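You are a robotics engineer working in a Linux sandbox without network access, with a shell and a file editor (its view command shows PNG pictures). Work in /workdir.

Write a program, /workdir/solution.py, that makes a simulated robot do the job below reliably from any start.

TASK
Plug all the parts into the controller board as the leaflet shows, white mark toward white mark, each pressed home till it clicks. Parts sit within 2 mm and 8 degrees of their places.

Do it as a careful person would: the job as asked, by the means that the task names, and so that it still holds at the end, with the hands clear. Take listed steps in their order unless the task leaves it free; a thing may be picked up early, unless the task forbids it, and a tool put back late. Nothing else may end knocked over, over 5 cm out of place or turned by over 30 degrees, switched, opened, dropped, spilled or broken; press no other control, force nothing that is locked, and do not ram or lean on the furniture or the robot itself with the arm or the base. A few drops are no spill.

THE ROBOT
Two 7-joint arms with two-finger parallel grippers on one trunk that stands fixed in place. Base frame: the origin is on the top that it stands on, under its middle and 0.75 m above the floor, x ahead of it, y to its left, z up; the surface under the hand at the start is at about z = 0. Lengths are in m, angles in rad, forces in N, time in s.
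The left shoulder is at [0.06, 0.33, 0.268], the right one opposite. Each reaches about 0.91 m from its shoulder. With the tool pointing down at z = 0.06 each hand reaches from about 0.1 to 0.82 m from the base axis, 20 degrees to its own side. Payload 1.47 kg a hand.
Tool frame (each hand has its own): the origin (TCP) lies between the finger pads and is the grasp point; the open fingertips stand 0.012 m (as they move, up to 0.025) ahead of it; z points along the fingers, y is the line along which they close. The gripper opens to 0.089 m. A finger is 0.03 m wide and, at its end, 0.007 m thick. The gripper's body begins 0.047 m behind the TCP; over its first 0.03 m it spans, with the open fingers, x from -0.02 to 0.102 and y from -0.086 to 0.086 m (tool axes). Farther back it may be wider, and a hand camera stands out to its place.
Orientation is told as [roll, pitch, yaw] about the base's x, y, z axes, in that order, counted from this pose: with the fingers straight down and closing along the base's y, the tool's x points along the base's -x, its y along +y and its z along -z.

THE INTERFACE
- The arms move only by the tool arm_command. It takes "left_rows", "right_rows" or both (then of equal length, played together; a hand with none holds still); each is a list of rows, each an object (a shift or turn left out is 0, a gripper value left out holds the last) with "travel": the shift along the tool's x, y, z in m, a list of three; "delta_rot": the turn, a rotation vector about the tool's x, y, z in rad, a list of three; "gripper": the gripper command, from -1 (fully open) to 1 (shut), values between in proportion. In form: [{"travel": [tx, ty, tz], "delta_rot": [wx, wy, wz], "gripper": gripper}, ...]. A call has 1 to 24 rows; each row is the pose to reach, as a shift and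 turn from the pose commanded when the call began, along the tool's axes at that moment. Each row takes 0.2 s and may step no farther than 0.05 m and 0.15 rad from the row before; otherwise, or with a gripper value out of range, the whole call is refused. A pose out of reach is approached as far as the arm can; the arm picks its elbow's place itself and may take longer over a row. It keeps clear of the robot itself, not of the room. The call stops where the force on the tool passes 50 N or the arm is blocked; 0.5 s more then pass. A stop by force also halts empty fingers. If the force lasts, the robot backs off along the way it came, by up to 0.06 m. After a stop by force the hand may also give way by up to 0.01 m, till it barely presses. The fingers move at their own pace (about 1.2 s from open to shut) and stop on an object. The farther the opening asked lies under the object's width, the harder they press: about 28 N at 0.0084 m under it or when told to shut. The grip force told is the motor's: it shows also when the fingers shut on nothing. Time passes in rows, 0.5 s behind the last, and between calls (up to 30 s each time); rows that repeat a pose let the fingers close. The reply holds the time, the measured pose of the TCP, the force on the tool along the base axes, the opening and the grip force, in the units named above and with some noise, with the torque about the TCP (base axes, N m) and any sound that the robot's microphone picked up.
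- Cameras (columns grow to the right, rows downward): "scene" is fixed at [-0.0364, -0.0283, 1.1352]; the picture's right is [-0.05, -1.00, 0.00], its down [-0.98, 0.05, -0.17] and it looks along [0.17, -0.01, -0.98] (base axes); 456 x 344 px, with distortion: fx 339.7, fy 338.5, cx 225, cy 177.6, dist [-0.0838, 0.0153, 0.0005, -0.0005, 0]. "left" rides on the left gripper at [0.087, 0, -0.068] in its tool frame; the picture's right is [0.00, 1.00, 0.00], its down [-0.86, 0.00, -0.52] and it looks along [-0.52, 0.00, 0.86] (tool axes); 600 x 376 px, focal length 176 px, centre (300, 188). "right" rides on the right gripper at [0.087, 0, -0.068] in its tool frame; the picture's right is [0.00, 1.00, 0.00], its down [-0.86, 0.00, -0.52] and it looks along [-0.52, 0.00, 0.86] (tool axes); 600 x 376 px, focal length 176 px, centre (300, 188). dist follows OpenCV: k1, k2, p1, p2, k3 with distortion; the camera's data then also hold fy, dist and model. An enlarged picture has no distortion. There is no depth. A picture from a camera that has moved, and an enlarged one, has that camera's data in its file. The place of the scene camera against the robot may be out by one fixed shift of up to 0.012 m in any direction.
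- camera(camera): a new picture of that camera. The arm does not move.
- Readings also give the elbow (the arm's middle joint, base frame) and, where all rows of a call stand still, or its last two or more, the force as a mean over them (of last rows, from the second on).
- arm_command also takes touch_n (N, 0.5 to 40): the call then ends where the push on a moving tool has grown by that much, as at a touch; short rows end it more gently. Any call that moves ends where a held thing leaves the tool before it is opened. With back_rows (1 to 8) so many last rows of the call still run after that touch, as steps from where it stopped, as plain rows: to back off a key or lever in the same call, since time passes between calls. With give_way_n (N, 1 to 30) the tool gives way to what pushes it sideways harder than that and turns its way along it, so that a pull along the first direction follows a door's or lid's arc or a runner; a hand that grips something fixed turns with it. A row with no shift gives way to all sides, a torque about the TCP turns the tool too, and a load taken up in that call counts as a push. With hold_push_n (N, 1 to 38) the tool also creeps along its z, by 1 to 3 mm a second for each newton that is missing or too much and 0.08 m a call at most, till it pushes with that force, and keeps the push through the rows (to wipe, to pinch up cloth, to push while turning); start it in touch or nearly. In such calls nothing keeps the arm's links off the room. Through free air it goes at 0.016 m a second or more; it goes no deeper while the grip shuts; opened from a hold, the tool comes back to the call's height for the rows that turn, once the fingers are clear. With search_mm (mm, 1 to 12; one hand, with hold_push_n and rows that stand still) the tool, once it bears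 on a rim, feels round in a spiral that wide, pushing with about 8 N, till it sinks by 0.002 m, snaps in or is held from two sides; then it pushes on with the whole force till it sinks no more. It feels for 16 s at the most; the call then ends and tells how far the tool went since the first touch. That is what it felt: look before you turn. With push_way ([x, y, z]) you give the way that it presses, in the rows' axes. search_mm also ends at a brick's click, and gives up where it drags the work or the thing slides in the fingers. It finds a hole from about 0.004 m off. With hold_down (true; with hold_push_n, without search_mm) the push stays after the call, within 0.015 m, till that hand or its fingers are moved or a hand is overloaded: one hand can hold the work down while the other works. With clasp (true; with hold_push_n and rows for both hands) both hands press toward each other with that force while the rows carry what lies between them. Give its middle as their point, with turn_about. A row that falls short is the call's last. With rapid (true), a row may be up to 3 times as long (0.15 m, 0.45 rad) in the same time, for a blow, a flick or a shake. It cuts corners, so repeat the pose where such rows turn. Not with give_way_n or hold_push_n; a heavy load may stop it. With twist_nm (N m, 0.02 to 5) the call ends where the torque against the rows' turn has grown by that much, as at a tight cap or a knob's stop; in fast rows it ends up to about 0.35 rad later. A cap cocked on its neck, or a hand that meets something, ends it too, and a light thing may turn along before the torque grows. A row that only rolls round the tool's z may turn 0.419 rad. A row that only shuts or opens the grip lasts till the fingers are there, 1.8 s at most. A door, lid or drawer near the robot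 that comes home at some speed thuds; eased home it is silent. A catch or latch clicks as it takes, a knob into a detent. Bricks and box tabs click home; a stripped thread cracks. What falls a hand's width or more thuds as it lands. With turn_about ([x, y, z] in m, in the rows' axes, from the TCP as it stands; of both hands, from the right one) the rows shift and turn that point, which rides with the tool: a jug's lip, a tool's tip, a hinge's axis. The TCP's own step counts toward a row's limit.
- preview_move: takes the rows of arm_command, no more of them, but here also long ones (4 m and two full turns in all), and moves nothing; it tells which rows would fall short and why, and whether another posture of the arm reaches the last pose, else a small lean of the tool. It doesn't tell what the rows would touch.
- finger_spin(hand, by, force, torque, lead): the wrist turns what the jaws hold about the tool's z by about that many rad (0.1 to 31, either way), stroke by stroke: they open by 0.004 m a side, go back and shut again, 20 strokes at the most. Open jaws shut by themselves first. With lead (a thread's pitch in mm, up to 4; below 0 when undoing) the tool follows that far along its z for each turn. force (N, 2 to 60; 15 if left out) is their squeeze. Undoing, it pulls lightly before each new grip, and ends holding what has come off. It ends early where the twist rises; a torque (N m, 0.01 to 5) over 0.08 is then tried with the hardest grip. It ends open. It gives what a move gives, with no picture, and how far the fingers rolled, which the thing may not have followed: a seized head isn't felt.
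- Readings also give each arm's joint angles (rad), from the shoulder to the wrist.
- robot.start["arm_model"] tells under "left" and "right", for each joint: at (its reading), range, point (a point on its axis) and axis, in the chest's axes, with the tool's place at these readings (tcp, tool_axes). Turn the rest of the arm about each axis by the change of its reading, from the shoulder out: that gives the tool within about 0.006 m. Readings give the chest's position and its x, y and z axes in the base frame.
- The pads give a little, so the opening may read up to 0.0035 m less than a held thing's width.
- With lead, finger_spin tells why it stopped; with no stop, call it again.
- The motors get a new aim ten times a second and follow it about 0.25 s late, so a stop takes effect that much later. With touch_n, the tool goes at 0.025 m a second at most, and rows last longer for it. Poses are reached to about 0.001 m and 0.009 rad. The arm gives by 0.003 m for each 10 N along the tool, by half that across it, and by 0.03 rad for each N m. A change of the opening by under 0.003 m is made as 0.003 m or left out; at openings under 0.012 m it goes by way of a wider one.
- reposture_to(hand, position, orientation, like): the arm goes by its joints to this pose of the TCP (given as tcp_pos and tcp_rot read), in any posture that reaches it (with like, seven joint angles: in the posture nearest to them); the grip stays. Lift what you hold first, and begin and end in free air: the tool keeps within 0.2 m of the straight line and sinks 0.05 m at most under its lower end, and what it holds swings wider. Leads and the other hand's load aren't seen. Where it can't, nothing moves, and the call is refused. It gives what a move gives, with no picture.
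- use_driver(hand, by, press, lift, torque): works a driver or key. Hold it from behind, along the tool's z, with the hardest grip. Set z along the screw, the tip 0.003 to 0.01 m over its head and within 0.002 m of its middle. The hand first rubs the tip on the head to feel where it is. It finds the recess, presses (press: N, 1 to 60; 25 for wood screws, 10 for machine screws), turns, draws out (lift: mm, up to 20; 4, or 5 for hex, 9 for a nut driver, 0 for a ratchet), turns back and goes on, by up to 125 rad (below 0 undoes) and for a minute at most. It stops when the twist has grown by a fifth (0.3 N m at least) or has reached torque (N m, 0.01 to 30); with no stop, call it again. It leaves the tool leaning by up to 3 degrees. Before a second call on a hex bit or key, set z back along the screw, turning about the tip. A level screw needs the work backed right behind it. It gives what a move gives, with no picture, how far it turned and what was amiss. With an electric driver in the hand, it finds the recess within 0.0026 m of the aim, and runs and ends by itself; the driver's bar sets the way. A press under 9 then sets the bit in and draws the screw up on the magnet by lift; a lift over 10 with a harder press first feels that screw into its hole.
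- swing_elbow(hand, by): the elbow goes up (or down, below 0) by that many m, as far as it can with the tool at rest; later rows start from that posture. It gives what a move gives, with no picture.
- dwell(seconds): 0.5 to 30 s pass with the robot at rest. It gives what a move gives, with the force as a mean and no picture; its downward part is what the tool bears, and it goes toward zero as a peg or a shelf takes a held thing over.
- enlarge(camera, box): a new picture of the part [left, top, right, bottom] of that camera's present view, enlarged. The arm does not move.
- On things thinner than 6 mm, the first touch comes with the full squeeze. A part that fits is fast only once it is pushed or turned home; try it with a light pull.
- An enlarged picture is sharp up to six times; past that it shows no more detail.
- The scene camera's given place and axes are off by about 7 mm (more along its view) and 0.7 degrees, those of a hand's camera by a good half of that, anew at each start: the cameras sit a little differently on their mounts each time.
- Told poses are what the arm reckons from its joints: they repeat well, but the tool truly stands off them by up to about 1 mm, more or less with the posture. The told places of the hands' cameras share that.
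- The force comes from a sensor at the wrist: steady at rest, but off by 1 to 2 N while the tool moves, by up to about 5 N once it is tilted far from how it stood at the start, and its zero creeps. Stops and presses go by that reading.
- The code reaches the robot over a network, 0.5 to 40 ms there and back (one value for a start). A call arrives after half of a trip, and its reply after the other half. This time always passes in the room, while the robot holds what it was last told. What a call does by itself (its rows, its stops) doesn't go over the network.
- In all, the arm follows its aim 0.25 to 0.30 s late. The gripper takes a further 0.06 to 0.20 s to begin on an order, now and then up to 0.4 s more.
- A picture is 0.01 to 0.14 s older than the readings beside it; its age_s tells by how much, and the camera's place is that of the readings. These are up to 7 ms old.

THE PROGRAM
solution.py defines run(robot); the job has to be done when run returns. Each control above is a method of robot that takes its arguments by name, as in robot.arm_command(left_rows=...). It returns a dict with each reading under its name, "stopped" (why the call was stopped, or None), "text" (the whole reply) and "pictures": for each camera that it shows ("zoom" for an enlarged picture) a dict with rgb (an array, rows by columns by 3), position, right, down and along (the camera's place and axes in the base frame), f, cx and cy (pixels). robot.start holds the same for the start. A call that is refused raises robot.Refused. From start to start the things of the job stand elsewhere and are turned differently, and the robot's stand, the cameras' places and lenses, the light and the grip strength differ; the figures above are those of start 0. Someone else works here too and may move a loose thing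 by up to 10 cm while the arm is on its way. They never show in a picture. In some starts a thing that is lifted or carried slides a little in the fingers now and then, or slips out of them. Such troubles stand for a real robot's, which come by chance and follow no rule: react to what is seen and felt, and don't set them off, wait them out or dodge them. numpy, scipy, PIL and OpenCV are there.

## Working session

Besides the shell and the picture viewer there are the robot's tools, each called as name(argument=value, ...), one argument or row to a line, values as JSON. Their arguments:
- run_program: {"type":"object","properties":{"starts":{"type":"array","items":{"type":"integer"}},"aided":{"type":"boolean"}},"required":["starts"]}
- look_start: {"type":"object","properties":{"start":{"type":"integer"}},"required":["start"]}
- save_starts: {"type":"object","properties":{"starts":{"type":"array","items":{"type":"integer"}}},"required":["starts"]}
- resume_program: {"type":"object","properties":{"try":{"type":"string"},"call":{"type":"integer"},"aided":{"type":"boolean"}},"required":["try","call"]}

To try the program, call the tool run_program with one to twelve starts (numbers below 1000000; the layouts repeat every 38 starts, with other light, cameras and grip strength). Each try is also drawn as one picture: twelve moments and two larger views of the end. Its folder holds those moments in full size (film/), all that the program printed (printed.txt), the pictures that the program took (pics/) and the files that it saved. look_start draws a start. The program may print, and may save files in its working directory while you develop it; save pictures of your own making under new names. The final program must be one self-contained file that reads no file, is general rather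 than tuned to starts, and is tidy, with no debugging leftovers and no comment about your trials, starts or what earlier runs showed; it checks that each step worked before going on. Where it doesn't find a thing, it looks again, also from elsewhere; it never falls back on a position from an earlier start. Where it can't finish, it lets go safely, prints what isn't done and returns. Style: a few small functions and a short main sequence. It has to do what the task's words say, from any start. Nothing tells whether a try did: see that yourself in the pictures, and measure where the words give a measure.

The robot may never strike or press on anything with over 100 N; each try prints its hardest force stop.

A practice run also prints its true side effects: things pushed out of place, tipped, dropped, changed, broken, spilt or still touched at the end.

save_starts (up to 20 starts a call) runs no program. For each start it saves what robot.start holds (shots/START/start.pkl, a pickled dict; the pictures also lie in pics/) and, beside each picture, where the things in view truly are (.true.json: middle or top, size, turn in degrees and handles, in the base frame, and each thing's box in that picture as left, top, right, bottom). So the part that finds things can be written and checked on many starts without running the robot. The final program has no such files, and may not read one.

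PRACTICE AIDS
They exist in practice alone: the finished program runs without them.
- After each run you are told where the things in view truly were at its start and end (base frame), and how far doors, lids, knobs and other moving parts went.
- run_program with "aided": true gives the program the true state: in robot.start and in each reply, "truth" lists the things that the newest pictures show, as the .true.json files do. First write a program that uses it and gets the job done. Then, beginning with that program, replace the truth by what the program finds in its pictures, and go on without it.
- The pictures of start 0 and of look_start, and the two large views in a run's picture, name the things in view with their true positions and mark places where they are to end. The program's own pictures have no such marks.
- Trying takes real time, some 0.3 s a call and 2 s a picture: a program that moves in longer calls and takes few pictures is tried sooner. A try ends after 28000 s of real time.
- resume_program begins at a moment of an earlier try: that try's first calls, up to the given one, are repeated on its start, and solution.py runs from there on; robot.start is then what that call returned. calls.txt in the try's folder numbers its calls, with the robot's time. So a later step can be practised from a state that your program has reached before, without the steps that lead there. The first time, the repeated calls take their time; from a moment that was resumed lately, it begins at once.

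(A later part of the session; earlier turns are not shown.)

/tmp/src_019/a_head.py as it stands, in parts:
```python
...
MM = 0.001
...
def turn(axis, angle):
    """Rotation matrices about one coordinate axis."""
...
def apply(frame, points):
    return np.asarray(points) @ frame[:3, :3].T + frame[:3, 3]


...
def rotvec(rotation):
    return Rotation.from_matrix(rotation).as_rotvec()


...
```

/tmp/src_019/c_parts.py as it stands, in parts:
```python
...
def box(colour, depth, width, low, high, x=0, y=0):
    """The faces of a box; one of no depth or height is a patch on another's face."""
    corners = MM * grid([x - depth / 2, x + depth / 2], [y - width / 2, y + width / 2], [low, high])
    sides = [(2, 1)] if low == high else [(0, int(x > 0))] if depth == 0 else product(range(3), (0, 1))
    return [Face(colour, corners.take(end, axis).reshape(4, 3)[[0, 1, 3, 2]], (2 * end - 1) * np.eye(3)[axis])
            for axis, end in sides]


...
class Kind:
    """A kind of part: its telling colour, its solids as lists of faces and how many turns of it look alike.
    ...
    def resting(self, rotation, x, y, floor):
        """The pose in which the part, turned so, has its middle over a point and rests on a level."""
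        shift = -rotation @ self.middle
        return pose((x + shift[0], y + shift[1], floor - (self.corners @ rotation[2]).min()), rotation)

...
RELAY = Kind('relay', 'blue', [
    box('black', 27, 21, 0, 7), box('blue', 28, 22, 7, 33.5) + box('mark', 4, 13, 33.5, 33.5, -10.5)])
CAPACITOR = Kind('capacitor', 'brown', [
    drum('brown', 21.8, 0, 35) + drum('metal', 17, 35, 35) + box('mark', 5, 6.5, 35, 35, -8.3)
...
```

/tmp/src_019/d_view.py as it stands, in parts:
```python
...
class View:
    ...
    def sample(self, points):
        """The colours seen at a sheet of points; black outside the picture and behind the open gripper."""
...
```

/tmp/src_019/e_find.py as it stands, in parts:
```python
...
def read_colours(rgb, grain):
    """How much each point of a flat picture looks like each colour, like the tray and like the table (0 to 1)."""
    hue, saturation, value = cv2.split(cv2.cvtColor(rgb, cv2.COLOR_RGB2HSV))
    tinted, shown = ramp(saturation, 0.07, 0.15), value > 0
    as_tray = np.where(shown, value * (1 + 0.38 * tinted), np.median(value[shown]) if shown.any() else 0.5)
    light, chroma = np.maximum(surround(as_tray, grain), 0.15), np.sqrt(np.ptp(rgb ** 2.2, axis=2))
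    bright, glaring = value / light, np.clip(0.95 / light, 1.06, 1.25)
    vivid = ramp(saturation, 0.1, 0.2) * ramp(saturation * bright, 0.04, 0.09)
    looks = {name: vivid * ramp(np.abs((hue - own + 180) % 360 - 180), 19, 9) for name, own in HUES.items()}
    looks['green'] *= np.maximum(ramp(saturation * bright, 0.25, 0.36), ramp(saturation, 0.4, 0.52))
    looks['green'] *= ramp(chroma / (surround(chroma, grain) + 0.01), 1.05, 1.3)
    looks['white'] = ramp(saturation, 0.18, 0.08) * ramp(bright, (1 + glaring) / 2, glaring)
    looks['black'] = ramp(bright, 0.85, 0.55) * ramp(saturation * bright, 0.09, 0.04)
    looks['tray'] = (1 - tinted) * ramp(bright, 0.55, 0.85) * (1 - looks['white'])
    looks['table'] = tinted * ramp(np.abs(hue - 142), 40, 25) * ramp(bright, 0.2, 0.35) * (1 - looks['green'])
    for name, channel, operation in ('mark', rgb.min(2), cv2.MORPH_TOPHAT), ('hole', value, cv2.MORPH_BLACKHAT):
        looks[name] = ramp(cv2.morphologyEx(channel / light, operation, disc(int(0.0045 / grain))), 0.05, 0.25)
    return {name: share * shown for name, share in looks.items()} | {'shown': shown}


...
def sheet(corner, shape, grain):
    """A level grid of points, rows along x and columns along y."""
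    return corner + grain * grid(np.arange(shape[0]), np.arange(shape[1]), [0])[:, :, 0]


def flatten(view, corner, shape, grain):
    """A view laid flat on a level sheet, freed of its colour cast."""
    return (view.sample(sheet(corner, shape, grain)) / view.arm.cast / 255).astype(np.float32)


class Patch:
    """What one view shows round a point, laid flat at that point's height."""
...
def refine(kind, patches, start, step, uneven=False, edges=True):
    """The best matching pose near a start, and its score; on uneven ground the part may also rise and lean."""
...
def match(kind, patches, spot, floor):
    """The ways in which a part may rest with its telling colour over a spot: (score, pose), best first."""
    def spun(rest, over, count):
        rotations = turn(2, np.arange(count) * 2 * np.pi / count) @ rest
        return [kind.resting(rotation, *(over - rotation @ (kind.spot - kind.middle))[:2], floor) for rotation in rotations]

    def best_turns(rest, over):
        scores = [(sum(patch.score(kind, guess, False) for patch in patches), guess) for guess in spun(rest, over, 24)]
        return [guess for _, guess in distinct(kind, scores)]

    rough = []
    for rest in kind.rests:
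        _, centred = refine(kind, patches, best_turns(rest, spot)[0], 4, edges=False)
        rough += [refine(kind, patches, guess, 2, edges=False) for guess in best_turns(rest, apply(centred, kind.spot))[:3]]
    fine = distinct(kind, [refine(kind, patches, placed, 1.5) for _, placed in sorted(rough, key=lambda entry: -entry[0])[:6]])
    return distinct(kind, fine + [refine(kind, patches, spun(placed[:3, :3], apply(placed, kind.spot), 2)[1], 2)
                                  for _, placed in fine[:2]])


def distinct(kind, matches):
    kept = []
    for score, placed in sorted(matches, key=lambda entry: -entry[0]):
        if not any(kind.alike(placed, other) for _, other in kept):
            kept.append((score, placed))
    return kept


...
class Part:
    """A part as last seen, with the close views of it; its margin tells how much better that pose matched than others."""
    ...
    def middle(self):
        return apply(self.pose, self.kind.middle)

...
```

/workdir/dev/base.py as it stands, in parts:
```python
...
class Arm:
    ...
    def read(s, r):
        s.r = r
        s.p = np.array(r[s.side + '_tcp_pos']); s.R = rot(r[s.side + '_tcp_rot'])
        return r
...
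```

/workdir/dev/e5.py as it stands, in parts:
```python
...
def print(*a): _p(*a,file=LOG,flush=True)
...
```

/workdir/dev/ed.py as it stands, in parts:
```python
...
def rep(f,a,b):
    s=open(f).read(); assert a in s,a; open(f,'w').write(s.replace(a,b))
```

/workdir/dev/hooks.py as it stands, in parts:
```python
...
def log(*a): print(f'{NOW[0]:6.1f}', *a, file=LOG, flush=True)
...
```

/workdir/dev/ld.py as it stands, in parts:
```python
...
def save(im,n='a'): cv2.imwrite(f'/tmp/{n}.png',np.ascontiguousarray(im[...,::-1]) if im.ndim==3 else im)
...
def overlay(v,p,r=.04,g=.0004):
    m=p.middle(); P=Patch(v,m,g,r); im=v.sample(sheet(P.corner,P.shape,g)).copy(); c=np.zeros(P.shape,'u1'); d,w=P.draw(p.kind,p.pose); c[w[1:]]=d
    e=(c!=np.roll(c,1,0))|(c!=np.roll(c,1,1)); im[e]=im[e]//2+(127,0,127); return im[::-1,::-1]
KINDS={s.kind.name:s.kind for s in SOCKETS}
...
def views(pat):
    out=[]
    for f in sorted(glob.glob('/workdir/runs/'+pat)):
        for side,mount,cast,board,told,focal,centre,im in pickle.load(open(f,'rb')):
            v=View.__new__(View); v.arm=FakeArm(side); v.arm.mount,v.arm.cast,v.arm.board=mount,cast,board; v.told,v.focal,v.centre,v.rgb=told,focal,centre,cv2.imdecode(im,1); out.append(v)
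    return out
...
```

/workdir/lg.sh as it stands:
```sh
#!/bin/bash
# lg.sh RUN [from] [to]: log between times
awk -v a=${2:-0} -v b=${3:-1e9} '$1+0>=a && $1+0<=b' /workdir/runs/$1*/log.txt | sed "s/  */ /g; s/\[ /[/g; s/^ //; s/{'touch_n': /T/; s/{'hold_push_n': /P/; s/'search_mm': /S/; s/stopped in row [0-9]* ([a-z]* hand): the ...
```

```bash
cd /workdir && for r in runs/019_*; do echo == $r; grep -E "  X peck|HOME" $r/log.txt | sed 's/  */ /g; s/\[ /[/g' | awk '/HOME/{printf "\n%s\n",$0; next} {s=$0; sub(/ F .*/,"",s); sub(/.*peck /,"",s); printf "%s; ", s}'; echo; done
```

```text
== runs/019_start2
0 0 [-0. 0.1 3.4]; -1 0 [-0.6 -0.1 1.4]; 0 -1 [-0.3 -0.8 1.4]; 1 0 [0.4 0.4 3.8]; 0 1 [0.4 0.4 3.9]; -1 -1 [-0.7 -0.6 1.6]; 1 -1 [0.6 -0.7 4.1]; 1 1 [0.7 0.4 4. ]; -1 1 [-0.1 0.5 4. ]; -0.1317565094716704 -0.07613948137581705 [-0.6 -0.3 1.7]; 0.8682434905283296 -0.07613948137581705 [0.3 0.3 3.7]; -1.1317565094716704 -0.07613948137581705 [-1. -0.6 1.3]; -2.1317565094716704 -0.07613948137581705 [-0.7 -0.6 1.2]; -0.6317565094716704 0.42386051862418295 [-0.1 0.3 3.1]; -0.6317565094716704 1.423860518624183 [0.2 1.1 4.4]; -0.6317565094716704 -0.576139481375817 [-0.5 -0.8 1.2]; -0.6317565094716704 -1.576139481375817 [-0.5 -0.7 1.2]; 0 0 [0.4 0.2 0.9]; -1 0 [-0.2 -0.2 3.6]; 0 -1 [0.4 -0.9 3.5]; 1 0 [0.8 -0.2 3.2]; 0 1 [0.7 0.9 3.5]; -1 -1 [-0. -0.5 3.4]; 1 -1 [2.1 -1.2 4.3]; 1 1 [0.9 0.7 3.6]; -1 1 [0.1 0.2 0.6]; 0.5784371696122554 0.20959928748651158 [0.4 0. 0.6]; 1.5784371696122554 0.20959928748651158 [1.9 0. 3.8]; -0.42156283038774456 0.20959928748651158 [0.1 0.4 0.6]; -1.4215628303877446 0.20959928748651158 [-0.1 0. 1.9]; 0.07843716961225544 0.7095992874865116 [0.6 0.3 0.5]; 0.07843716961225544 1.7095992874865116 [0.4 1.7 4. ]; 0.07843716961225544 -0.2904007125134884 [0.2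 0. 0.5]; 0.07843716961225544 -1.2904007125134884 [1. -1. 3.8]; 0 0 [0.3 -0.1 4.2]; -1 0 [-0.8 -0.3 3.1]; 0 -1 [-0.7 -0.7 3.2]; 1 0 [1.1 -0.1 5.1]; 0 1 [0.1 0.7 3.7]; -1 -1 [-1.1 -0.8 2.4]; 1 -1 [0.3 -1.1 4.2]; 1 1 [0.3 0.7 4.2]; -1 1 [-1.2 0.4 4.1]; -0.594499956637407 -0.7506411306686667 [-0.9 -0.6 0.9]; 0.40550004336259304 -0.7506411306686667 [-0.2 -0.4 3.4]; -1.594499956637407 -0.7506411306686667 [-1.4 -0.8 0.6]; -2.594499956637407 -0.7506411306686667 [-1.1 -0.4 2. ]; -1.094499956637407 -0.25064113066866667 [-1.2 0. 0.8]; -1.094499956637407 0.7493588693313333 [-1.4 0.3 3.5]; -1.094499956637407 -1.2506411306686667 [-1. -0.8 2.5]; -1.094499956637407 -2.250641130668667 [0. -1.5 3.8]; 0 0 [0.1 -0.6 7.4]; -1 0 [-0.2 0. 8.6]; 0 -1 [-0.1 -1. 7.4]; 1 0 [1.3 -0.2 7.5]; 0 1 [-0.4 0.4 7.3]; -1 -1 [-0.1 0.3 7.3]; 1 -1 [1.1 -0.3 8.7]; 1 1 [0.8 -0.7 5.9]; -1 1 [-0.2 0.2 6. ]; 1.301112870741305 -0.6540251416512488 [1. 0.1 7.4]; 2.301112870741305 -0.6540251416512488 [1.1 -0.1 6.7]; 0.3011128707413051 -0.6540251416512488 [1.5 -0.5 8.6]; -0.6988871292586949 -0.6540251416512488 [0.2 -1.6 6.2]; 0.8011128707413051 -0.1540251416512488 [0.2 -0.2 7. ]; 0.8011128707413051 0.8459748583487512 [0.6 0. 6.8]; 0.8011128707413051 -1.1540251416512488 [-0.4 -1. 7. ]; 0.8011128707413051 -2.154025141651249 [1. -1.7 9.5]; 
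== runs/019_start3
0 0 [0. 0.2 3.7]; -1 0 [-0.3 -0.1 4.3]; 0 -1 [-0.4 -0.4 4. ]; 1 0 [0.4 -0.3 3.9]; 0 1 [0.3 0.5 4.1]; -1 -1 [-0.1 -0.2 3.8]; 1 -1 [0.5 -0.4 3.8]; 1 1 [0.5 0.1 3.9]; -1 1 [-0.3 1.1 7.7]; 0.5181475272429954 0.22711964433624887 [0.6 0.2 5.8]; 1.5181475272429954 0.22711964433624887 [1.6 1.2 7.5]; -0.4818524727570046 0.22711964433624887 [0. 0. 4.1]; -1.4818524727570046 0.22711964433624887 [-0.2 0. 3.9]; 0.018147527242995398 0.7271196443362489 [-0.3 0.2 4. ]; 0.018147527242995398 1.7271196443362489 [-0.1 0.3 3.9]; 0.018147527242995398 -0.27288035566375113 [-0.3 0.5 3.8]; 0.018147527242995398 -1.2728803556637511 [0. 0. 4.]; 0 0 [0.3 0.2 1. ]; -1 0 [-0. -0.2 1.1]; 0 -1 [0.4 -0.5 1.2]; 1 0 [1.1 0.1 3.2]; 0 1 [0.5 1.5 4. ]; -1 -1 [-0. -1. 3.4]; 1 -1 [0.9 -0.3 3.1]; 1 1 [1.4 0.9 4. ]; -1 1 [-0.5 1.1 3.9]; 0.7500421464453062 0.19815460553963826 [0.8 -0.1 1.1]; 1.7500421464453062 0.19815460553963826 [1.8 0.6 4.1]; -0.2499578535546938 0.19815460553963826 [0.1 0.1 1.2]; -1.2499578535546938 0.19815460553963826 [-0.4 0.3 3.4]; 0.2500421464453062 0.6981546055396383 [0.5 0.5 1.1]; 0.2500421464453062 1.6981546055396382 [0.3 1.7 4.3]; 0.2500421464453062 -0.30184539446036174 [0.2 -0. 1.3]; 0.2500421464453062 -1.3018453944603618 [0.5 -0.4 1. ]; 0 0 [0.6 -0.4 6.6]; -1 0 [-0.5 -0.3 9.4]; 0 -1 [-0.5 -0.5 6.6]; 1 0 [-0.3 -0.2 7. ]; 0 1 [-0.5 0. 6.9]; -1 -1 [-0.3 -0.4 6.7]; 1 -1 [-0.2 -0.4 8.4]; 1 1 [0.3 0.1 9. ]; -1 1 [-0.1 0. 6.7]; 1.1434164371152962 -0.37580964708319037 [0.2 0. 9.2]; 2.143416437115296 -0.37580964708319037 [0.1 0. 8.3]; 0.14341643711529617 -0.37580964708319037 [0. 0.1 8.8]; -0.8565835628847038 -0.37580964708319037 [0.2 -0.2 7.4]; 0.6434164371152962 0.12419035291680963 [0.4 0.1 9.4]; 0.6434164371152962 1.1241903529168096 [0.2 0. 5.5]; 0.6434164371152962 -0.8758096470831904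 [0.5 0. 7.3]; 0.6434164371152962 -1.8758096470831904 [0.9 0.1 6.9]; 
```

```bash
cd /workdir && cat > /tmp/w.py <<'E'
import re,glob,numpy as np
for f in sorted(glob.glob('runs/01[89]_*/log.txt')):
    for l in open(f):
        m=re.search(r'(\S+) INSPECT (v\d+) \S+ (\w+) (.*?) \[(.*?)\] tilt (\d+) dir (\S+) up (\w) m (\S+) q \[(.*?)\] TRUE (.*?) err \[(.*?)\] yaw (\S+) tilt (\S+)',l)
        if not m or int(m[6])>20 or m[4] in('buzzer',) or 'fuse' in m[4]: continue
        e=np.array(m[12].split(),float)
        if np.linalg.norm(e)>12: continue
        d=(float(m[7])-90-float(m[13])+180)%360-180
        if abs(d)>8: print(f[5:16],m[1],m[2],m[3],m[4],'d',round(d),'m',m[9],'q',m[10],'truetilt',m[14],e)
E
python /tmp/w.py
```

```text
018_start16 863.2 v32 True relay d -180 m 116 q 1.4 truetilt 0 [ 0.6  1.3 -0.3]
018_start16 911.8 v34 True relay d -180 m 82 q 1.5 truetilt 0 [ 0.3  1.1 -0.3]
018_start16 952.2 v36 True relay d -180 m 109 q 1.5 truetilt 0 [-0.1  0.9 -0.3]
018_start16 1000.5 v38 True relay d -180 m 99 q 1.5 truetilt 0 [-0.   1.3 -0.3]
018_start16 1049.3 v40 True relay d -180 m 100 q 1.4 truetilt 0 [ 0.3  1.  -0.3]
018_start16 1098.8 v42 True relay d -180 m 98 q 1.5 truetilt 0 [ 0.3  1.1 -0.3]
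018_start16 1148.5 v44 True relay d -180 m 90 q 1.5 truetilt 0 [ 0.2  1.2 -0.3]
018_start16 1188.4 v46 True relay d -179 m 73 q 1.5 truetilt 0 [ 0.8  1.4 -0.3]
018_start16 1229.1 v48 True relay d 179 m 84 q 1.5 truetilt 0 [ 0.4  1.2 -0.3]
018_start16 1277.4 v50 True relay d -179 m 70 q 1.5 truetilt 0 [ 0.7  1.5 -0.3]
018_start16 1317.8 v52 True relay d -180 m 108 q 1.5 truetilt 0 [ 0.1  1.3 -0.3]
018_start2/ 151.3 v4 True 2-way plug d -96 m 55 q 1.7 truetilt 0 [-0.4  0.3 -0.2]
018_start2/ 2239.8 v74 True capacitor d 13 m 61 q 1. truetilt 0 [-0.7 -0.2  1.5]
018_start2/ 2542.8 v86 True motor driver d 179 m 74 q 1.2 truetilt 94 [5.1 0.7 3.3]
018_start21 1376.2 v41 True relay d -180 m 5 q 1.2 truetilt 0 [ 0.1 -0.6 -0.3]
018_start21 1431.1 v45 True relay d -180 m 12 q 1.2 truetilt 0 [-0.3 -0.5 -0.3]
018_start21 1484.9 v49 True relay d -179 m 3 q 1.2 truetilt 0 [-0.5  0.3 -0.3]
018_start21 1538.1 v53 True relay d -179 m 3 q 1.3 truetilt 0 [-0.3 -0.2 -0.3]
018_start21 1665.8 v61 True relay d -179 m 22 q 1.2 truetilt 0 [-0.7  0.3 -0.3]
018_start21 1737.9 v65 True relay d -179 m 8 q 1.2 truetilt 0 [-0.4  0.2 -0.3]
018_start21 1799.6 v69 True relay d -180 m 13 q 1.3 truetilt 0 [ 0.3 -0.2 -0.3]
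018_start21 1871.3 v73 True relay d -179 m 30 q 1.1 truetilt 0 [-0.5 -0.4 -0.3]
018_start21 1946.7 v78 True relay d -179 m 9 q 1.3 truetilt 0 [ 0.2  0.3 -0.3]
018_start21 2089.7 v83 True relay d -180 m 15 q 1.2 truetilt 0 [-0.6 -0.1 -0.3]
018_start21 2167.5 v87 True relay d -180 m 19 q 1.3 truetilt 0 [-0.5 -0.3 -0.2]
018_start21 2229.4 v91 True relay d -179 m 23 q 1.3 truetilt 0 [ 0.1 -0.6 -0.3]
018_start21 2294.6 v95 True relay d -179 m 32 q 1.1 truetilt 0 [-0.2 -0.6 -0.3]
018_start5/ 2139.5 v62 True relay d -179 m 46 q 1.4 truetilt 0 [ 0.8 -0.4 -0.3]
018_start5/ 2178.4 v64 True relay d -180 m 32 q 1.4 truetilt 0 [-0.1 -0.8 -0.3]
```

```bash
cd /workdir && cat > /tmp/c.py <<'E'
exec(open('dev/ld.py').read())
import re
def case(run,vn):
    for l in open(f'runs/{run}/log.txt'):
        m=re.search(r'INSPECT v(\d+) \S+ (\w+) (.*?) \[(.*?)\] tilt (\d+) dir (\S+) up',l)
        if m and int(m[1])==vn:
            k=KINDS[m[3]]; c=np.array(m[4].split(),float)*MM
            return views(f'{run}/v{vn:03}_part.pkl')[0],Part(k,k.resting(turn(2,np.radians(float(m[6]))),c[0],c[1],c[2]-k.middle[2]))
if __name__=='__main__':
  R=[]
  for run,vn in (('018_start16',32),('018_start16',46),('018_start21',41),('018_start21',42),('018_start21',43),('018_start5',62),('018_start2',4),('018_start2',74)):
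    v,p=case(run,vn); m=apply(p.pose,p.kind.spot); P=Patch(v,m,.0004); c=slice(70,210)
    rgb=flatten(v,P.corner,P.shape,.0004); L=read_colours(rgb,.0004)
    g=lambda a:np.uint8(255*np.dstack([a]*3))[c,c][::-1,::-1]
    R.append(np.vstack([v.sample(sheet(P.corner,P.shape,.0004))[c,c][::-1,::-1],overlay(v,p,.028),g(L['mark']),g(L[p.kind.colour])]))
  save(cv2.resize(np.hstack(R),None,fx=1.4,fy=1.4))
E
timeout 200 python /tmp/c.py
```

```text
(no output)
```

View /tmp/a.png

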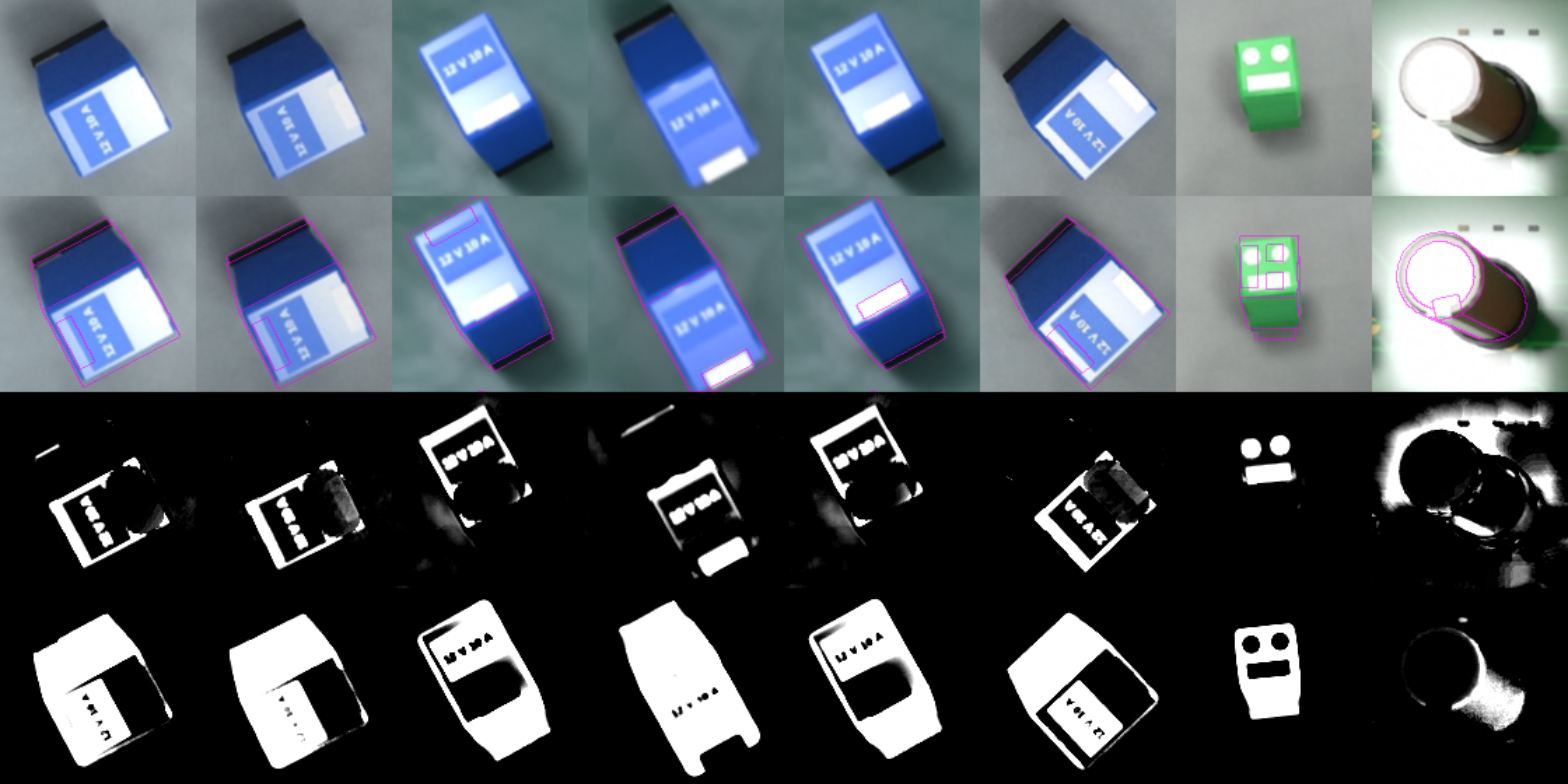

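```bash
cd /workdir && cat > dev/t_yaw.py <<'E'
exec(open('dev/ld.py').read())
import re,collections
def cases(pat):
    for f in sorted(glob.glob(f'/workdir/runs/{pat}/log.txt')):
        run=f.split('/')[-2]; last=None
        for l in open(f):
            m=re.search(r'(\S+) INSPECT v(\d+) \S+ (\w+) (.*?) \[(.*?)\] tilt (\d+) dir (\S+) up (\w) m (\S+) q \[(.*?)\] TRUE (.*?) err \[(.*?)\] yaw (\S+) tilt (\S+)',l)
            if not m or int(m[6])>20 or m[4]=='buzzer' or 'fuse' in m[4] or float(m[14])>3: continue
            e=np.array(m[12].split(),float); c=np.array(m[5].split(),float)-e
            if np.linalg.norm(e)>6: continue
            k=KINDS[m[4]]
            if c[2]-k.middle[2]*1e3>7: continue
            key=(m[4],tuple((c/4).round()),round(float(m[9])/15))
            if key==last: continue
            last=key
            yield run,int(m[2]),k,k.resting(turn(2,np.radians(float(m[13])+90)),c[0]*MM,c[1]*MM,c[2]*MM-k.middle[2])
if __name__=='__main__':
    R=collections.defaultdict(list); t0=time.time()
    for run,vn,k,T in cases(sys.argv[1]):
        if len(sys.argv)>2 and not re.search(sys.argv[2],k.name): continue
        v=views(f'{run}/v{vn:03}_part.pkl')[0]; spot=apply(T,k.spot)+(.001,-.001,0); P=[Patch(v,spot,.0004)]
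        M=match(k,P,spot,round(T[2,3]/.005)*.005); s,pl=refine(k,P,M[0][1],1)
        d=np.degrees(rotvec(pl[:3,:3]@T[:3,:3].T)); ok=np.linalg.norm(d)<15; mg=M[0][0]-M[1][0]
        R[k.name].append((mg if ok else -mg,d[2] if ok else 0,*((pl-T)[:2,3]*1e3)))
        if not ok or mg<60: print(run,vn,k.name,d.round(),round(mg))
    for n,r in R.items():
        r=np.array(r); print(f'{n:13}',len(r),'margin',np.percentile(r[:,0],[0,10,50,90]).round(),'yaw',np.percentile(np.abs(r[:,1]),[50,90,100]).round(1),'xy',np.percentile(np.hypot(r[:,2],r[:,3]),[50,90]).round(1))
    print(round(time.time()-t0),'s')
E
timeout 550 python dev/t_yaw.py '01[89]_*'
```

```text
018_start16 32 relay [  -0.   -0. -179.] 114
018_start16 34 relay [  -0.   -0. -180.] 100
018_start16 36 relay [  0.   0. 180.] 115
018_start16 44 relay [  0.   0. 179.] 89
018_start16 46 relay [  0.   0. 180.] 75
018_start16 48 relay [  0.   0. 180.] 90
018_start16 50 relay [  0.   0. 180.] 61
018_start16 52 relay [  0.   0. 180.] 102
018_start21 41 relay [  -0.   -0. -180.] 8
018_start21 43 relay [0. 0. 0.] 3
018_start21 45 relay [  0.   0. 180.] 19
018_start21 47 relay [  -0.   -0. -179.] 9
018_start21 49 relay [  -0.   -0. -180.] 1
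018_start21 51 relay [  -0.   -0. -179.] 4
018_start21 53 relay [  -0.   -0. -179.] 4
018_start21 55 relay [0. 0. 2.] 23
018_start21 57 relay [ 0.  0. -0.] 6
018_start21 58 relay [ 0.  0. -1.] 54
018_start21 59 relay [  -0.   -0. -180.] 13
018_start21 61 relay [  -0.   -0. -179.] 21
018_start21 63 relay [  -0.   -0. -179.] 18
018_start21 65 relay [  0.   0. 180.] 7
018_start21 67 relay [  0.   0. 180.] 13
018_start21 69 relay [  0.   0. 180.] 13
018_start21 71 relay [  0.   0. 180.] 30
018_start21 73 relay [  -0.   -0. -179.] 27
018_start21 76 relay [  -0.   -0. -179.] 28
018_start21 78 relay [0. 0. 1.] 1
018_start21 80 relay [  -0.   -0. -180.] 25
018_start21 83 relay [  -0.   -0. -179.] 24
018_start21 85 relay [  -0.   -0. -179.] 23
018_start21 87 relay [  -0.   -0. -179.] 19
018_start21 89 relay [  -0.   -0. -180.] 29
018_start21 91 relay [  -0.   -0. -179.] 8
018_start21 93 relay [  0.   0. 180.] 17
018_start21 95 relay [  -0.   -0. -180.] 24
018_start21 98 relay [  -0.   -0. -178.] 36
018_start21 195 relay [ 0.  0. -0.] 28
018_start5 37 relay [ 0.  0. -1.] 52
018_start5 62 relay [  0.   0. 180.] 56
018_start5 64 relay [  0.   0. 179.] 25
019_start2 2 relay [0. 0. 1.] 44
019_start2 5 capacitor [0. 0. 0.] 59
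2-way plug    11 margin [ 97. 128. 143. 177.] yaw [0.6 2.3 3. ] xy [1.5 1.7]
3-way plug    11 margin [153. 154. 214. 289.] yaw [0.7 1.4 2.9] xy [1.  1.4]
4-way plug    30 margin [137. 181. 252. 287.] yaw [0.5 1.8 2.9] xy [1.1 1.6]
relay         133 margin [-115.  -27.  109.  217.] yaw [0.3 1.  1.9] xy [0.8 1.5]
capacitor     52 margin [ 59. 127. 225. 294.] yaw [1.  2.9 3.9] xy [0.8 1.6]
motor driver  17 margin [183. 215. 267. 289.] yaw [0.8 1.8 2.3] xy [0.8 1.1]
processor     14 margin [225. 368. 573. 717.] yaw [0.3 0.6 1.1] xy [0.9 1.7]
knob          7 margin [109. 121. 136. 147.] yaw [1.4 3.1 3.4] xy [0.8 1.5]
display       12 margin [531. 607. 876. 967.] yaw [0.2 0.8 0.9] xy [0.6 1.1]
125 s
```

```bash
cd /workdir && cat > /tmp/e.py <<'E'
exec(open('dev/ed.py').read())
f='src/c_parts.py'
rep(f,"""box('blue', 28, 22, 7, 33.5) + box('mark', 4, 13, 33.5, 33.5, -10.5)])""","""
    box('blue', 28, 22, 7, 33.5) + box('mark', 4, 13, 33.5, 33.5, -10.5) + box('mark', 3, 15, 33.5, 33.5, 5.8)])""")
rep(f,"box('black', 27, 21, 0, 7), \n","box('black', 27, 21, 0, 7),\n")
f='src/e_find.py'
rep(f,"""    return distinct(kind, fine + [refine(kind, patches, spun(placed[:3, :3], apply(placed, kind.spot), 2)[1], 2)
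                                  for _, placed in fine[:2]])""","""    return distinct(kind, fine + [refine(kind, patches, guess, 2) for (_, placed), count in zip(fine, (4, 2))
                                  for guess in spun(placed[:3, :3], apply(placed, kind.spot), count)[1:]])""")
rep(f,"""    return {name: share * shown""","""    looks['mark'] = np.maximum(looks['mark'], 0.35 * looks['white'])
    return {name: share * shown""")
E
python /tmp/e.py; timeout 550 python dev/t_yaw.py '01[89]_*' | awk 'NR%3==0 || /margin/'
```

```text
018_start16 36 relay [  0.   0. 179.] 21
018_start16 48 relay [  0.   0. 180.] 33
018_start21 41 relay [0. 0. 0.] 40
018_start21 47 relay [ 0.  0. -0.] 38
018_start21 53 relay [0. 0. 1.] 44
018_start21 63 relay [0. 0. 1.] 44
018_start21 69 relay [0. 0. 1.] 42
018_start21 76 relay [0. 0. 1.] 36
018_start21 83 relay [0. 0. 1.] 15
018_start21 89 relay [0. 0. 1.] 27
018_start21 95 relay [0. 0. 1.] 8
018_start5 64 relay [  0.   0. 180.] 7
2-way plug    11 margin [ 95. 102. 140. 177.] yaw [0.6 2.3 3. ] xy [1.5 1.7]
3-way plug    11 margin [153. 154. 214. 289.] yaw [0.7 1.4 2.9] xy [1.  1.4]
4-way plug    30 margin [137. 181. 252. 287.] yaw [0.5 1.8 2.9] xy [1.1 1.6]
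relay         133 margin [-39.  15. 184. 294.] yaw [0.4 1.4 3.7] xy [1.  1.6]
capacitor     52 margin [ 58. 127. 222. 294.] yaw [1.  2.8 3.3] xy [0.8 1.6]
motor driver  17 margin [183. 215. 248. 281.] yaw [0.8 1.8 2.3] xy [0.8 1.1]
processor     14 margin [220. 365. 573. 717.] yaw [0.3 0.6 1.1] xy [0.9 1.7]
knob          7 margin [108. 110. 134. 141.] yaw [1.4 3.1 3.4] xy [0.8 1.5]
display       12 margin [531. 607. 876. 967.] yaw [0.2 0.8 0.9] xy [0.6 1.1]
```

```bash
cd /workdir && cat > /tmp/c.py <<'E'
exec(open('dev/t_yaw.py').read().split("if __name__")[0])
C=[c for c in cases('01[89]_*') if c[2] is RELAY][::3]
ims=[];E=[]
K0=Kind('relay','blue',[box('black',27,21,0,7),box('blue',28,22,7,33.5)+box('mark',4,13,33.5,33.5,-10.5)])
for run,vn,k,T in C:
    v=views(f'{run}/v{vn:03}_part.pkl')[0]; P=[Patch(v,apply(T,k.spot),.0004)]
    a=refine(K0,P,refine(K0,P,T,1.5)[1],1)[1]; b=refine(k,P,refine(k,P,T,1.5)[1],1)[1]
    E.append(np.r_[(np.linalg.inv(T)@a)[:2,3],(np.linalg.inv(T)@b)[:2,3]]*1e3)
    ims.append(v.sample(apply(a,sheet(np.array([-.016,-.016,.0335]),(320,320),.0001))).astype('f4'))
E=np.array(E); print(len(E),E.mean(0),E.std(0),(E[:,2:]-E[:,:2]).mean(0),(E[:,2:]-E[:,:2]).std(0))
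m=np.uint8(np.median(ims,0)); m[::50,::2]=0; m[::2,::50]=0
save(cv2.resize(m,None,fx=2,fy=2))
E
timeout 200 python /tmp/c.py
```

```text
45 [-0.44 -0.   -0.58 -0.03] [0.58 0.82 0.62 0.83] [-0.14 -0.03] [0.12 0.11]
```

View /tmp/a.png

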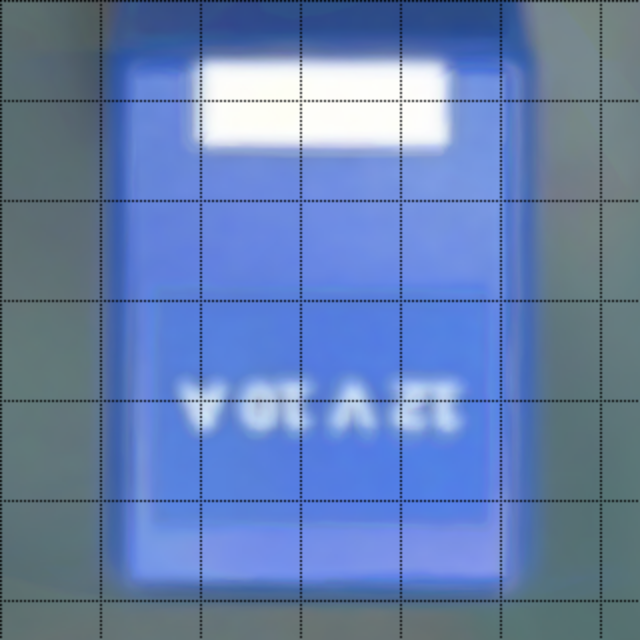

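```bash
cd /workdir && sed -i "s/box('mark', 4, 13, 33.5, 33.5, -10.5) + box('mark', 3, 15, 33.5, 33.5, 5.8)/box('mark', 4.4, 13, 33.5, 33.5, -10.7) + box('mark', 3, 14.5, 33.5, 33.5, 4.4)/" src/c_parts.py && timeout 300 python dev/t_yaw.py '01[89]_*' relay | tail -12; grep -n "Barred" runs/018_*/log.txt | sed 's/  */ /g' | awk -F'[ :]' '{print $1}' | sort | uniq -c; grep -n "advance Barred" runs/018_start{0,2,3,5,7,14,16,21}/log.txt | sed 's/  */ /g; s/runs.018_//; s/.log.txt//' | awk 'NR%3==1' | head -60
```

```text
018_start16 32 relay [0. 0. 1.] 4
018_start16 34 relay [0. 0. 2.] 30
018_start16 36 relay [0. 0. 1.] 37
018_start16 44 relay [0. 0. 1.] 41
018_start16 46 relay [0. 0. 1.] 42
018_start16 48 relay [0. 0. 0.] 36
018_start16 50 relay [0. 0. 1.] 47
018_start16 52 relay [ 0.  0. -0.] 24
018_start5 62 relay [ 0.  0. -0.] 39
018_start5 64 relay [ 0.  0. -1.] 58
relay         133 margin [  4.  76. 265. 383.] yaw [0.4 1.  2.2] xy [0.9 1.4]
62 s
      2 runs/018_start0/log.txt
      6 runs/018_start14/log.txt
      1 runs/018_start16/log.txt
      6 runs/018_start2/log.txt
      7 runs/018_start21/log.txt
     14 runs/018_start3/log.txt
      8 runs/018_start5/log.txt
      3 runs/018_start7/log.txt
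start0:327: 779.5 !! advance Barred ([ 399.6 -469.9 28.1] tilt -0 yaw 156)
start2:126: 264.9 !! advance Barred ([ 57.2 117.1 33.5] tilt 0 yaw -111)
start2:164: 344.6 !! advance Barred ([ 54.9 111.8 30.1] tilt 15 yaw -109)
start3:1080:2341.6 !! advance Barred ([359.1 111.9 49.6] tilt -0 yaw -92)
start3:1201:2588.5 !! advance Barred ([359.1 110.5 50.3] tilt -0 yaw -92)
start3:1292:2785.2 !! advance Barred ([359. 110. 49.1] tilt -0 yaw 88)
start3:1837:3790.8 !! advance Barred ([128.8 222.3 29.8] tilt -40 yaw -53)
start7:1097:2331.6 !! advance Barred ([ 152.7 -209.8 31. ] tilt -0 yaw -128)
start14:59: 114.3 !! advance Barred ([424.2 509.8 28.1] tilt -60 yaw -0)
start14:1361:3063.8 !! advance Barred ([ 422.9 -215.1 32.6] tilt -60 yaw -113)
start21:272: 740.0 !! advance Barred ([ 377.4 -219.6 34.1] tilt -52 yaw 179)
start21:1836:3924.2 !! advance Barred ([ 100.2 -176.6 36.7] tilt -0 yaw -83)
start21:1942:4121.5 !! advance Barred ([483.7 247.9 38.9] tilt -49 yaw 120)
```

```bash
cd /workdir && for a in "0 770 780" "2 255 265" "3 2335 2342" "7 2320 2332" "14 100 115" "21 730 741" "21 4110 4122"; do set -- $a; echo "== $a"; W=175 ./lg.sh 018_start$1/../018_start$1 $2 $3 2>/dev/null | tail -13; done
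```

```text
== 0 770 780
770.4 #461 r [344.5 -534.3 152.1] F [0.1 0.2 -0.1] w 30.8 
772.0 #462 rep r [199. -418.7 110.9] F [0.1 -0.5 -0.1] w 30.8 [-0.9 -0.2 -0.1 2.7 -2.9 -0.8 2.4] 
776.1 #464 r [199.6 -418.2 31.3] F [0.3 -0.5 0.3] w 30.8 T5} TOUCH 
777.3 #465 r [199.6 -418.2 31.3] F [-0.1 -0.2 0. ] w 40.9 
779.5 #466 r [200.4 -418.3 111.3] F [0.1 -0.2 -0.6] w 88.4 
779.5 !! advance Barred ([399.6 -469.9 28.1] tilt -0 yaw 156)
779.5 PLAN 19.7s red fuse right c 14.3 w 31.0 ([200. -418.5 31.3] tilt -0 yaw 156) -> spot ([500. -460. 28.1] tilt -0 yaw 156)
== 2 255 265
263.2 #192 rep r [296.4 -11.3 154.4] F [1. 0.5 -0.6] w 88.8 [0.2 0.8 1.1 1.7 -0.6 1.9 1.4] 
264.9 #193 rep r [51.2 103.5 169.9] F [0.3 0.1 -0.1] w 88.8 [0.4 1.4 1.9 1.9 -1.1 1.9 1.2] 
264.9 REFUSED  [0.4 1.7 1.9 2. -1.3 2. 1.2] [52. 103.5 110.1]
264.9 !! advance Barred ([52. 103.5 30.1] tilt 15 yaw -111)
264.9 PLAN 5.4s 3-way plug right c 14.9 w 23.6 ([57.2 117.1 33.5] tilt 0 yaw -111) -> spot ([331.9 161.9 38.5] tilt 0 yaw -171)
264.9 !! advance Barred ([57.2 117.1 33.5] tilt 0 yaw -111)
264.9 PLAN 3.1s 3-way plug left c 16.9 w 23.6 ([50.9 100.7 30.1] tilt 15 yaw -111) -> spot ([314.9 162. 35.1] tilt 15 yaw 159)
257.5 #184 l [393.7 475.1 34. ] F [0.4 -0.3 -0.3] w 33.5 T7} 
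258.9 #185 l [393.8 475.1 33.9] F [0.4 -0.3 -0.3] w 23.6 
260.2 #186 l [393.7 475.5 114.5] F [0.4 -0.2 -0.7] w 23.6 
262.9 #187 rep l [419.7 180.5 130.1] F [0.5 0. -0.4] w 23.6 [0.3 -0.1 0.1 2.5 0. 0.8 -2.8] 
263.9 SIGHT v7 (6, array([0. , -0.4, 0. ])) TRUE three-way te err [-0.2 -0.6 0.2] yaw -90.0 tilt 0
263.9 HOME [419.6 179.3 49.9]
== 3 2335 2342
2337.3 #1604 r [264.9 329.8 33.4] F [-0.1 -1. 1.2] w 28.0 T5} TOUCH | TOUCH 
2338.5 #1605 r [264.9 329.8 33.4] F [0.1 -0.6 0.5] w 37.6 stops so far: 1, the hardest at 50 N
2340.7 #1606 r [264.8 329.5 112.9] F [0.2 -0.5 0.3] w 88.4 stops so far: 1, the hardest at 50 N
2341.6 #1607 r [265.1 329.3 130.7] F [0.4 -0.3 0.4] w 88.8 stops so far: 1, the hardest at 50 N
2341.6 !! advance Barred ([359.1 111.9 49.6] tilt -0 yaw -92)
== 7 2320 2332
2321.3 #1609 r [287.4 -294.9 65.4] F [0.2 -0.6 0.3] w 0.0 T5} TOUCH 
2323.1 #1610 r [287.6 -295.1 63.8] F [-12. -4. 36.7] w 0.0 P38} heard: snap
2325.9 #1611 r [287. -295. 132.1] F [0.6 -0.2 -1.3] w 88.7 
2325.9 FILLED buzzer True
2325.9 PLAN 0.1s processor left c 2.7 w 53.0 ([152.7 -209.8 31. ] tilt -0 yaw -128) -> SEAT ([297.9 -207.3 52. ] tilt -0 yaw -3)
2329.5 #1612 rep r [259.6 -640.6 386. ] F [0.6 -0.2 -1.3] w 88.7 [-0.8 -0.2 -0.1 1.8 -0.1 1.8 2.8] 
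2331.6 #1613 rep l [518.4 252.9 259.1] F [-0.7 0.1 -0.3] w 88.7 [0. 0.1 0.3 1.8 -0.2 1.4 2.7] 
2331.6 REFUSED  [0.7 0.5 0.7 1.9 -0.4 0.9 2.6] [152.7 -209.8 111. ]
2331.6 REFUSED  [0.5 0.7 1.1 1.8 -0.8 1.1 2.8] [152.7 -209.8 111. ]
2331.6 !! advance Barred ([152.7 -209.8 31. ] tilt -0 yaw -128)
2331.6 PLAN 0.1s processor left c 4.7 w 53.0 ([153.6 -208.6 29.8] tilt 20 yaw -128) -> SEAT ([296.4 -207.3 50.8] tilt 20 yaw -3)
== 14 100 115
104.1 REFUSED  [0.3 -0.1 -0.6 1.9 0.6 1.1 1.4] [580.4 363.7 348.9]
104.1 REFUSED  [0.6 -0. -0.9 1.9 0.9 1. 1.3] [630.1 404.3 375.2]
104.1 REFUSED  [0.3 -0.5 -0.5 2.2 0.9 0.8 0.7] [550. 361.5 501.3]
104.1 REFUSED  [0.3 -0.5 -0.5 2.2 0.9 0.8 1.4] [550.4 355.7 501.3]
104.1 REFUSED  [0.3 -0.5 -0.5 2.2 0.9 0.8 0.1] [546.7 395. 501.3]
104.1 PUTBACK
105.5 #124 l [500.2 461.7 248.9] F [-0.2 1.5 -1.1] w 15.9 
107.3 #125 rep l [371.9 388.9 116.3] F [0.3 -0.2 -0.8] w 15.9 [1.1 -0.8 -1.2 2.6 2.3 -0.6 -0.1] 
111.1 #127 l [372.4 390.7 36.7] F [0.6 0.5 0.2] w 15.9 T5} 
112.2 #128 l [372.1 390.5 36.5] F [0.2 0.6 -0.6] w 25.9 
114.3 #129 l [371.6 390.4 116.2] F [0.4 0.5 -0.6] w 88.8 
114.3 !! advance Barred ([424.2 509.8 28.1] tilt -60 yaw -0)
114.3 PLAN 3.7s 2-way plug left c 7.8 w 16.0 ([372.6 389.4 36.3] tilt 30 yaw -30) -> spot ([540.2 443.8 27.4] tilt -60 yaw 90)
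== 21 730 741
738.0 #338 rep l [201.2 11.6 375.4] F [0.3 -0.3 -0.4] w 88.8 [1.1 -0.2 0. 1.8 0. 1.8 0. ] 
738.0 REFUSED  [0.5 1. 1.1 1.8 -1.8 1.5 2.1] [377.4 -219.6 114.1]
740.0 #340 rep l [201.6 11.3 525.2] F [0.2 -0.2 -0.4] w 88.8 [0.9 0.1 0.3 1. -0. 2.3 0. ] 
740.0 REFUSED  [0.4 1.3 1.4 1.8 -2.1 1.8 2. ] [377.4 -219.6 114.1]
740.0 !! advance Barred ([377.4 -219.6 34.1] tilt -52 yaw 179)
740.0 PLAN 10.1s red fuse left c 10.0 w 29.5 ([382. -219.7 35.9] tilt 37 yaw -1) -> SEAT ([386.3 8.3 54.5] tilt -53 yaw -180)
== 21 4110 4122
4111.0 SEEK 3s 2 board [320.7 39.1 17. ]
4111.0 PLAN 2.9s relay left c 9.7 w 28.0 ([483.7 247.9 38.9] tilt -49 yaw 120) -> spot ([383.1 246.9 48. ] tilt 38 yaw 150)
4121.5 #2522 rep r [259. -641. 386.2] F [-0.3 0.8 0. ] w 88.8 [-0.8 -0.2 -0.1 1.8 -0.1 1.8 2.8] stops so far: 5, the hardest at 61 N
4121.5 !! advance Barred ([483.7 247.9 38.9] tilt -49 yaw 120)
4121.5 PLAN 2.1s relay left c 9.0 w 28.0 ([484.8 246. 39.7] tilt 42 yaw -60) -> spot ([424. 226.2 45.9] tilt -45 yaw -60)
```

```bash
cd /workdir && for a in "0 750 771" "14 88 104.2" "3 2310 2336"; do set -- $a; echo "== $a"; awk -v a=$2 -v b=$3 '$1+0>=a && $1+0<=b' runs/018_start$1/log.txt | sed "s/  */ /g; s/\[ /[/g; s/^ //; s/stopped in row.*//" | cut -c1-190 | tail -22; done
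```

```text
== 0 750 771
759.8 #448 arm r [200.2 -418.1 110.8] F [0. -0.3 -0.3] w 40.3 
763.5 #449 arm r [199.7 -418.3 31.4] F [-0.2 -0.1 -0.3] w 40.3 {'touch_n': 7} 
764.9 #450 arm r [199.7 -418.3 31.4] F [0.2 -0.2 -0.1] w 30.8 
766.2 #451 arm r [199.7 -418.6 112.1] F [0. -0.2 -0.4] w 30.8 
766.2 REFUSED reposture_to it found no way there; nothing moved [-0.5 -0.2 -0.2 2.6 -1.5 -0. 1.3] [456.2 -526.6 167.9]
768.1 #453 rep r [344.6 -534.4 153.1] F [-0.3 0.1 0.2] w 30.8 [-0.7 -0.2 -0.3 2.6 -2.5 -0.4 2.5] 
768.1 REFUSED reposture_to it found no way there; nothing moved [-0.3 -0.1 -0.1 2.6 -0. 0.7 0.1] [399.6 -469.9 108.1]
768.1 REFUSED reposture_to it found no way there; nothing moved [-0.8 -0.2 0.5 2.6 0.1 0.7 -0. ] [399.6 -469.9 108.1]
768.1 REFUSED reposture_to it found no way there; nothing moved [0.2 -0.2 -0.6 2.6 -0.2 0.7 0.2] [399.6 -469.9 108.1]
768.1 REFUSED reposture_to it found no way there; nothing moved [0.5 -0.2 -0.9 2.6 -0.3 0.7 0.2] [399.6 -469.9 108.1]
768.1 REFUSED reposture_to it found no way there; nothing moved [0.8 -0.4 -1.2 2.6 -0.5 0.8 0.5] [399.6 -469.9 108.1]
768.1 REFUSED reposture_to it found no way there; nothing moved [0.2 -0.5 -0.8 2.5 -1.7 0.3 1.6] [460.3 -600.6 271.9]
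768.1 REFUSED reposture_to it found no way there; nothing moved [-0.2 -0.4 -0.5 2.2 -1. 0.9 1.6] [345.4 -737. 353.2]
768.1 PUTBACK
770.4 #461 arm r [344.5 -534.3 152.1] F [0.1 0.2 -0.1] w 30.8 
== 14 88 104.2
88.4 INSPECT v1 0.5s True 2-way plug [386. 381.5 12.5] tilt 90 dir 150 up x m 115 q [1.8] TRUE two-way term err [1. 1.5 -0.5] yaw -120.0 tilt 90
88.4 PLAN 4.3s 2-way plug left c 7.8 w 16.0 ([372.6 389.4 36.3] tilt 30 yaw -30) -> spot ([423.8 509.8 27.4] tilt -60 yaw -0)
88.4 TAKE 2-way plug
95.5 #111 arm l [372.8 389.5 115.6] F [0.3 0.6 -0.7] w 26.5 
99.2 #112 arm l [371.8 389.2 36.4] F [-0.3 0.6 -0.3] w 26.5 {'touch_n': 7} 
100.6 #113 arm l [371.8 389.4 36.7] F [-0.2 0.4 -0.8] w 15.9 
101.8 #114 arm l [372.6 388.9 116.8] F [0.2 -0.3 -0.5] w 15.9 
101.8 REFUSED reposture_to it found no way there; nothing moved [0.6 -0. -0.9 2. 1.1 0.6 1.4] [651.2 420.1 335.7]
101.8 REFUSED reposture_to it found no way there; nothing moved [0.6 -0.6 -0.7 2.3 1.3 0.3 0.1] [562.1 440. 473. ]
101.8 REFUSED reposture_to it found no way there; nothing moved [0.7 -0.5 -0.9 2.3 1.4 0.2 0.7] [589.2 460.7 396.7]
104.1 #118 rep l [500.2 461.8 248.9] F [0. 1.2 -1.1] w 15.9 [0.9 -0.8 -1. 2.5 1.8 -0.3 0.1] 
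104.1 REFUSED reposture_to it found no way there; nothing moved [0.3 -0.1 -0.6 1.9 0.6 1.1 1.4] [580.4 363.7 348.9]
104.1 REFUSED reposture_to it found no way there; nothing moved [0.6 -0. -0.9 1.9 0.9 1. 1.3] [630.1 404.3 375.2]
104.1 REFUSED reposture_to it found no way there; nothing moved [0.3 -0.5 -0.5 2.2 0.9 0.8 0.7] [550. 361.5 501.3]
104.1 REFUSED reposture_to it found no way there; nothing moved [0.3 -0.5 -0.5 2.2 0.9 0.8 1.4] [550.4 355.7 501.3]
104.1 REFUSED reposture_to it found no way there; nothing moved [0.3 -0.5 -0.5 2.2 0.9 0.8 0.1] [546.7 395. 501.3]
104.1 PUTBACK
== 3 2310 2336
2314.8 #1593 rep l [259.5 640.3 386.5] F [0.1 -0.1 0.1] w 88.8 [-0.9 -0.2 -0.1 1.8 -0.1 1.8 2.8] stops so far: 1, the hardest at 50 N
2318.2 #1594 rep r [389.9 -216.8 374.9] F [0.3 -0.9 -0.1] w 88.8 [0.3 -0.2 0. 1.8 0. 1.8 0.6] stops so far: 1, the hardest at 50 N
2321.4 #1595 rep r [266.4 330.3 114.5] F [0.4 -0.6 0.4] w 88.8 [0.8 1.2 1. 0.9 -0.9 1.4 -1.6] stops so far: 1, the hardest at 50 N
2322.4 INSPECT v83 0.4s True relay [259.4 329.1 21.7] tilt 0 dir 93 up z m 104 q [1.7] TRUE plug-in rela err [0.4 -0.9 -0.3] yaw 3.0 tilt 0
2322.4 PLAN 0.5s relay right c 1.1 w 28.0 ([265.4 329.3 33.9] tilt -0 yaw 3) -> SEAT ([359.1 112. 49.9] tilt -0 yaw -92)
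2322.4 TAKE relay
2324.8 #1599 arm r [264.9 329.6 113.9] F [0.3 -0.6 0.3] w 37.6 stops so far: 1, the hardest at 50 N
2328.6 #1600 arm r [265.3 328.9 33.5] F [0.1 -0.7 0.4] w 37.6 {'touch_n': 7} stops so far: 1, the hardest at 50 N
2329.9 #1601 arm r [265.5 328.9 33.6] F [0.5 -0.5 0.5] w 28.0 stops so far: 1, the hardest at 50 N
2331.1 #1602 arm r [264.7 329.1 113.9] F [-0.1 -0.4 -0.2] w 28.0 stops so far: 1, the hardest at 50 N
2331.1 PUTBACK
2332.2 #1603 arm r [264.3 329.9 130.1] F [0.2 -0.6 -0.2] w 28.0 stops so far: 1, the hardest at 50 N
```

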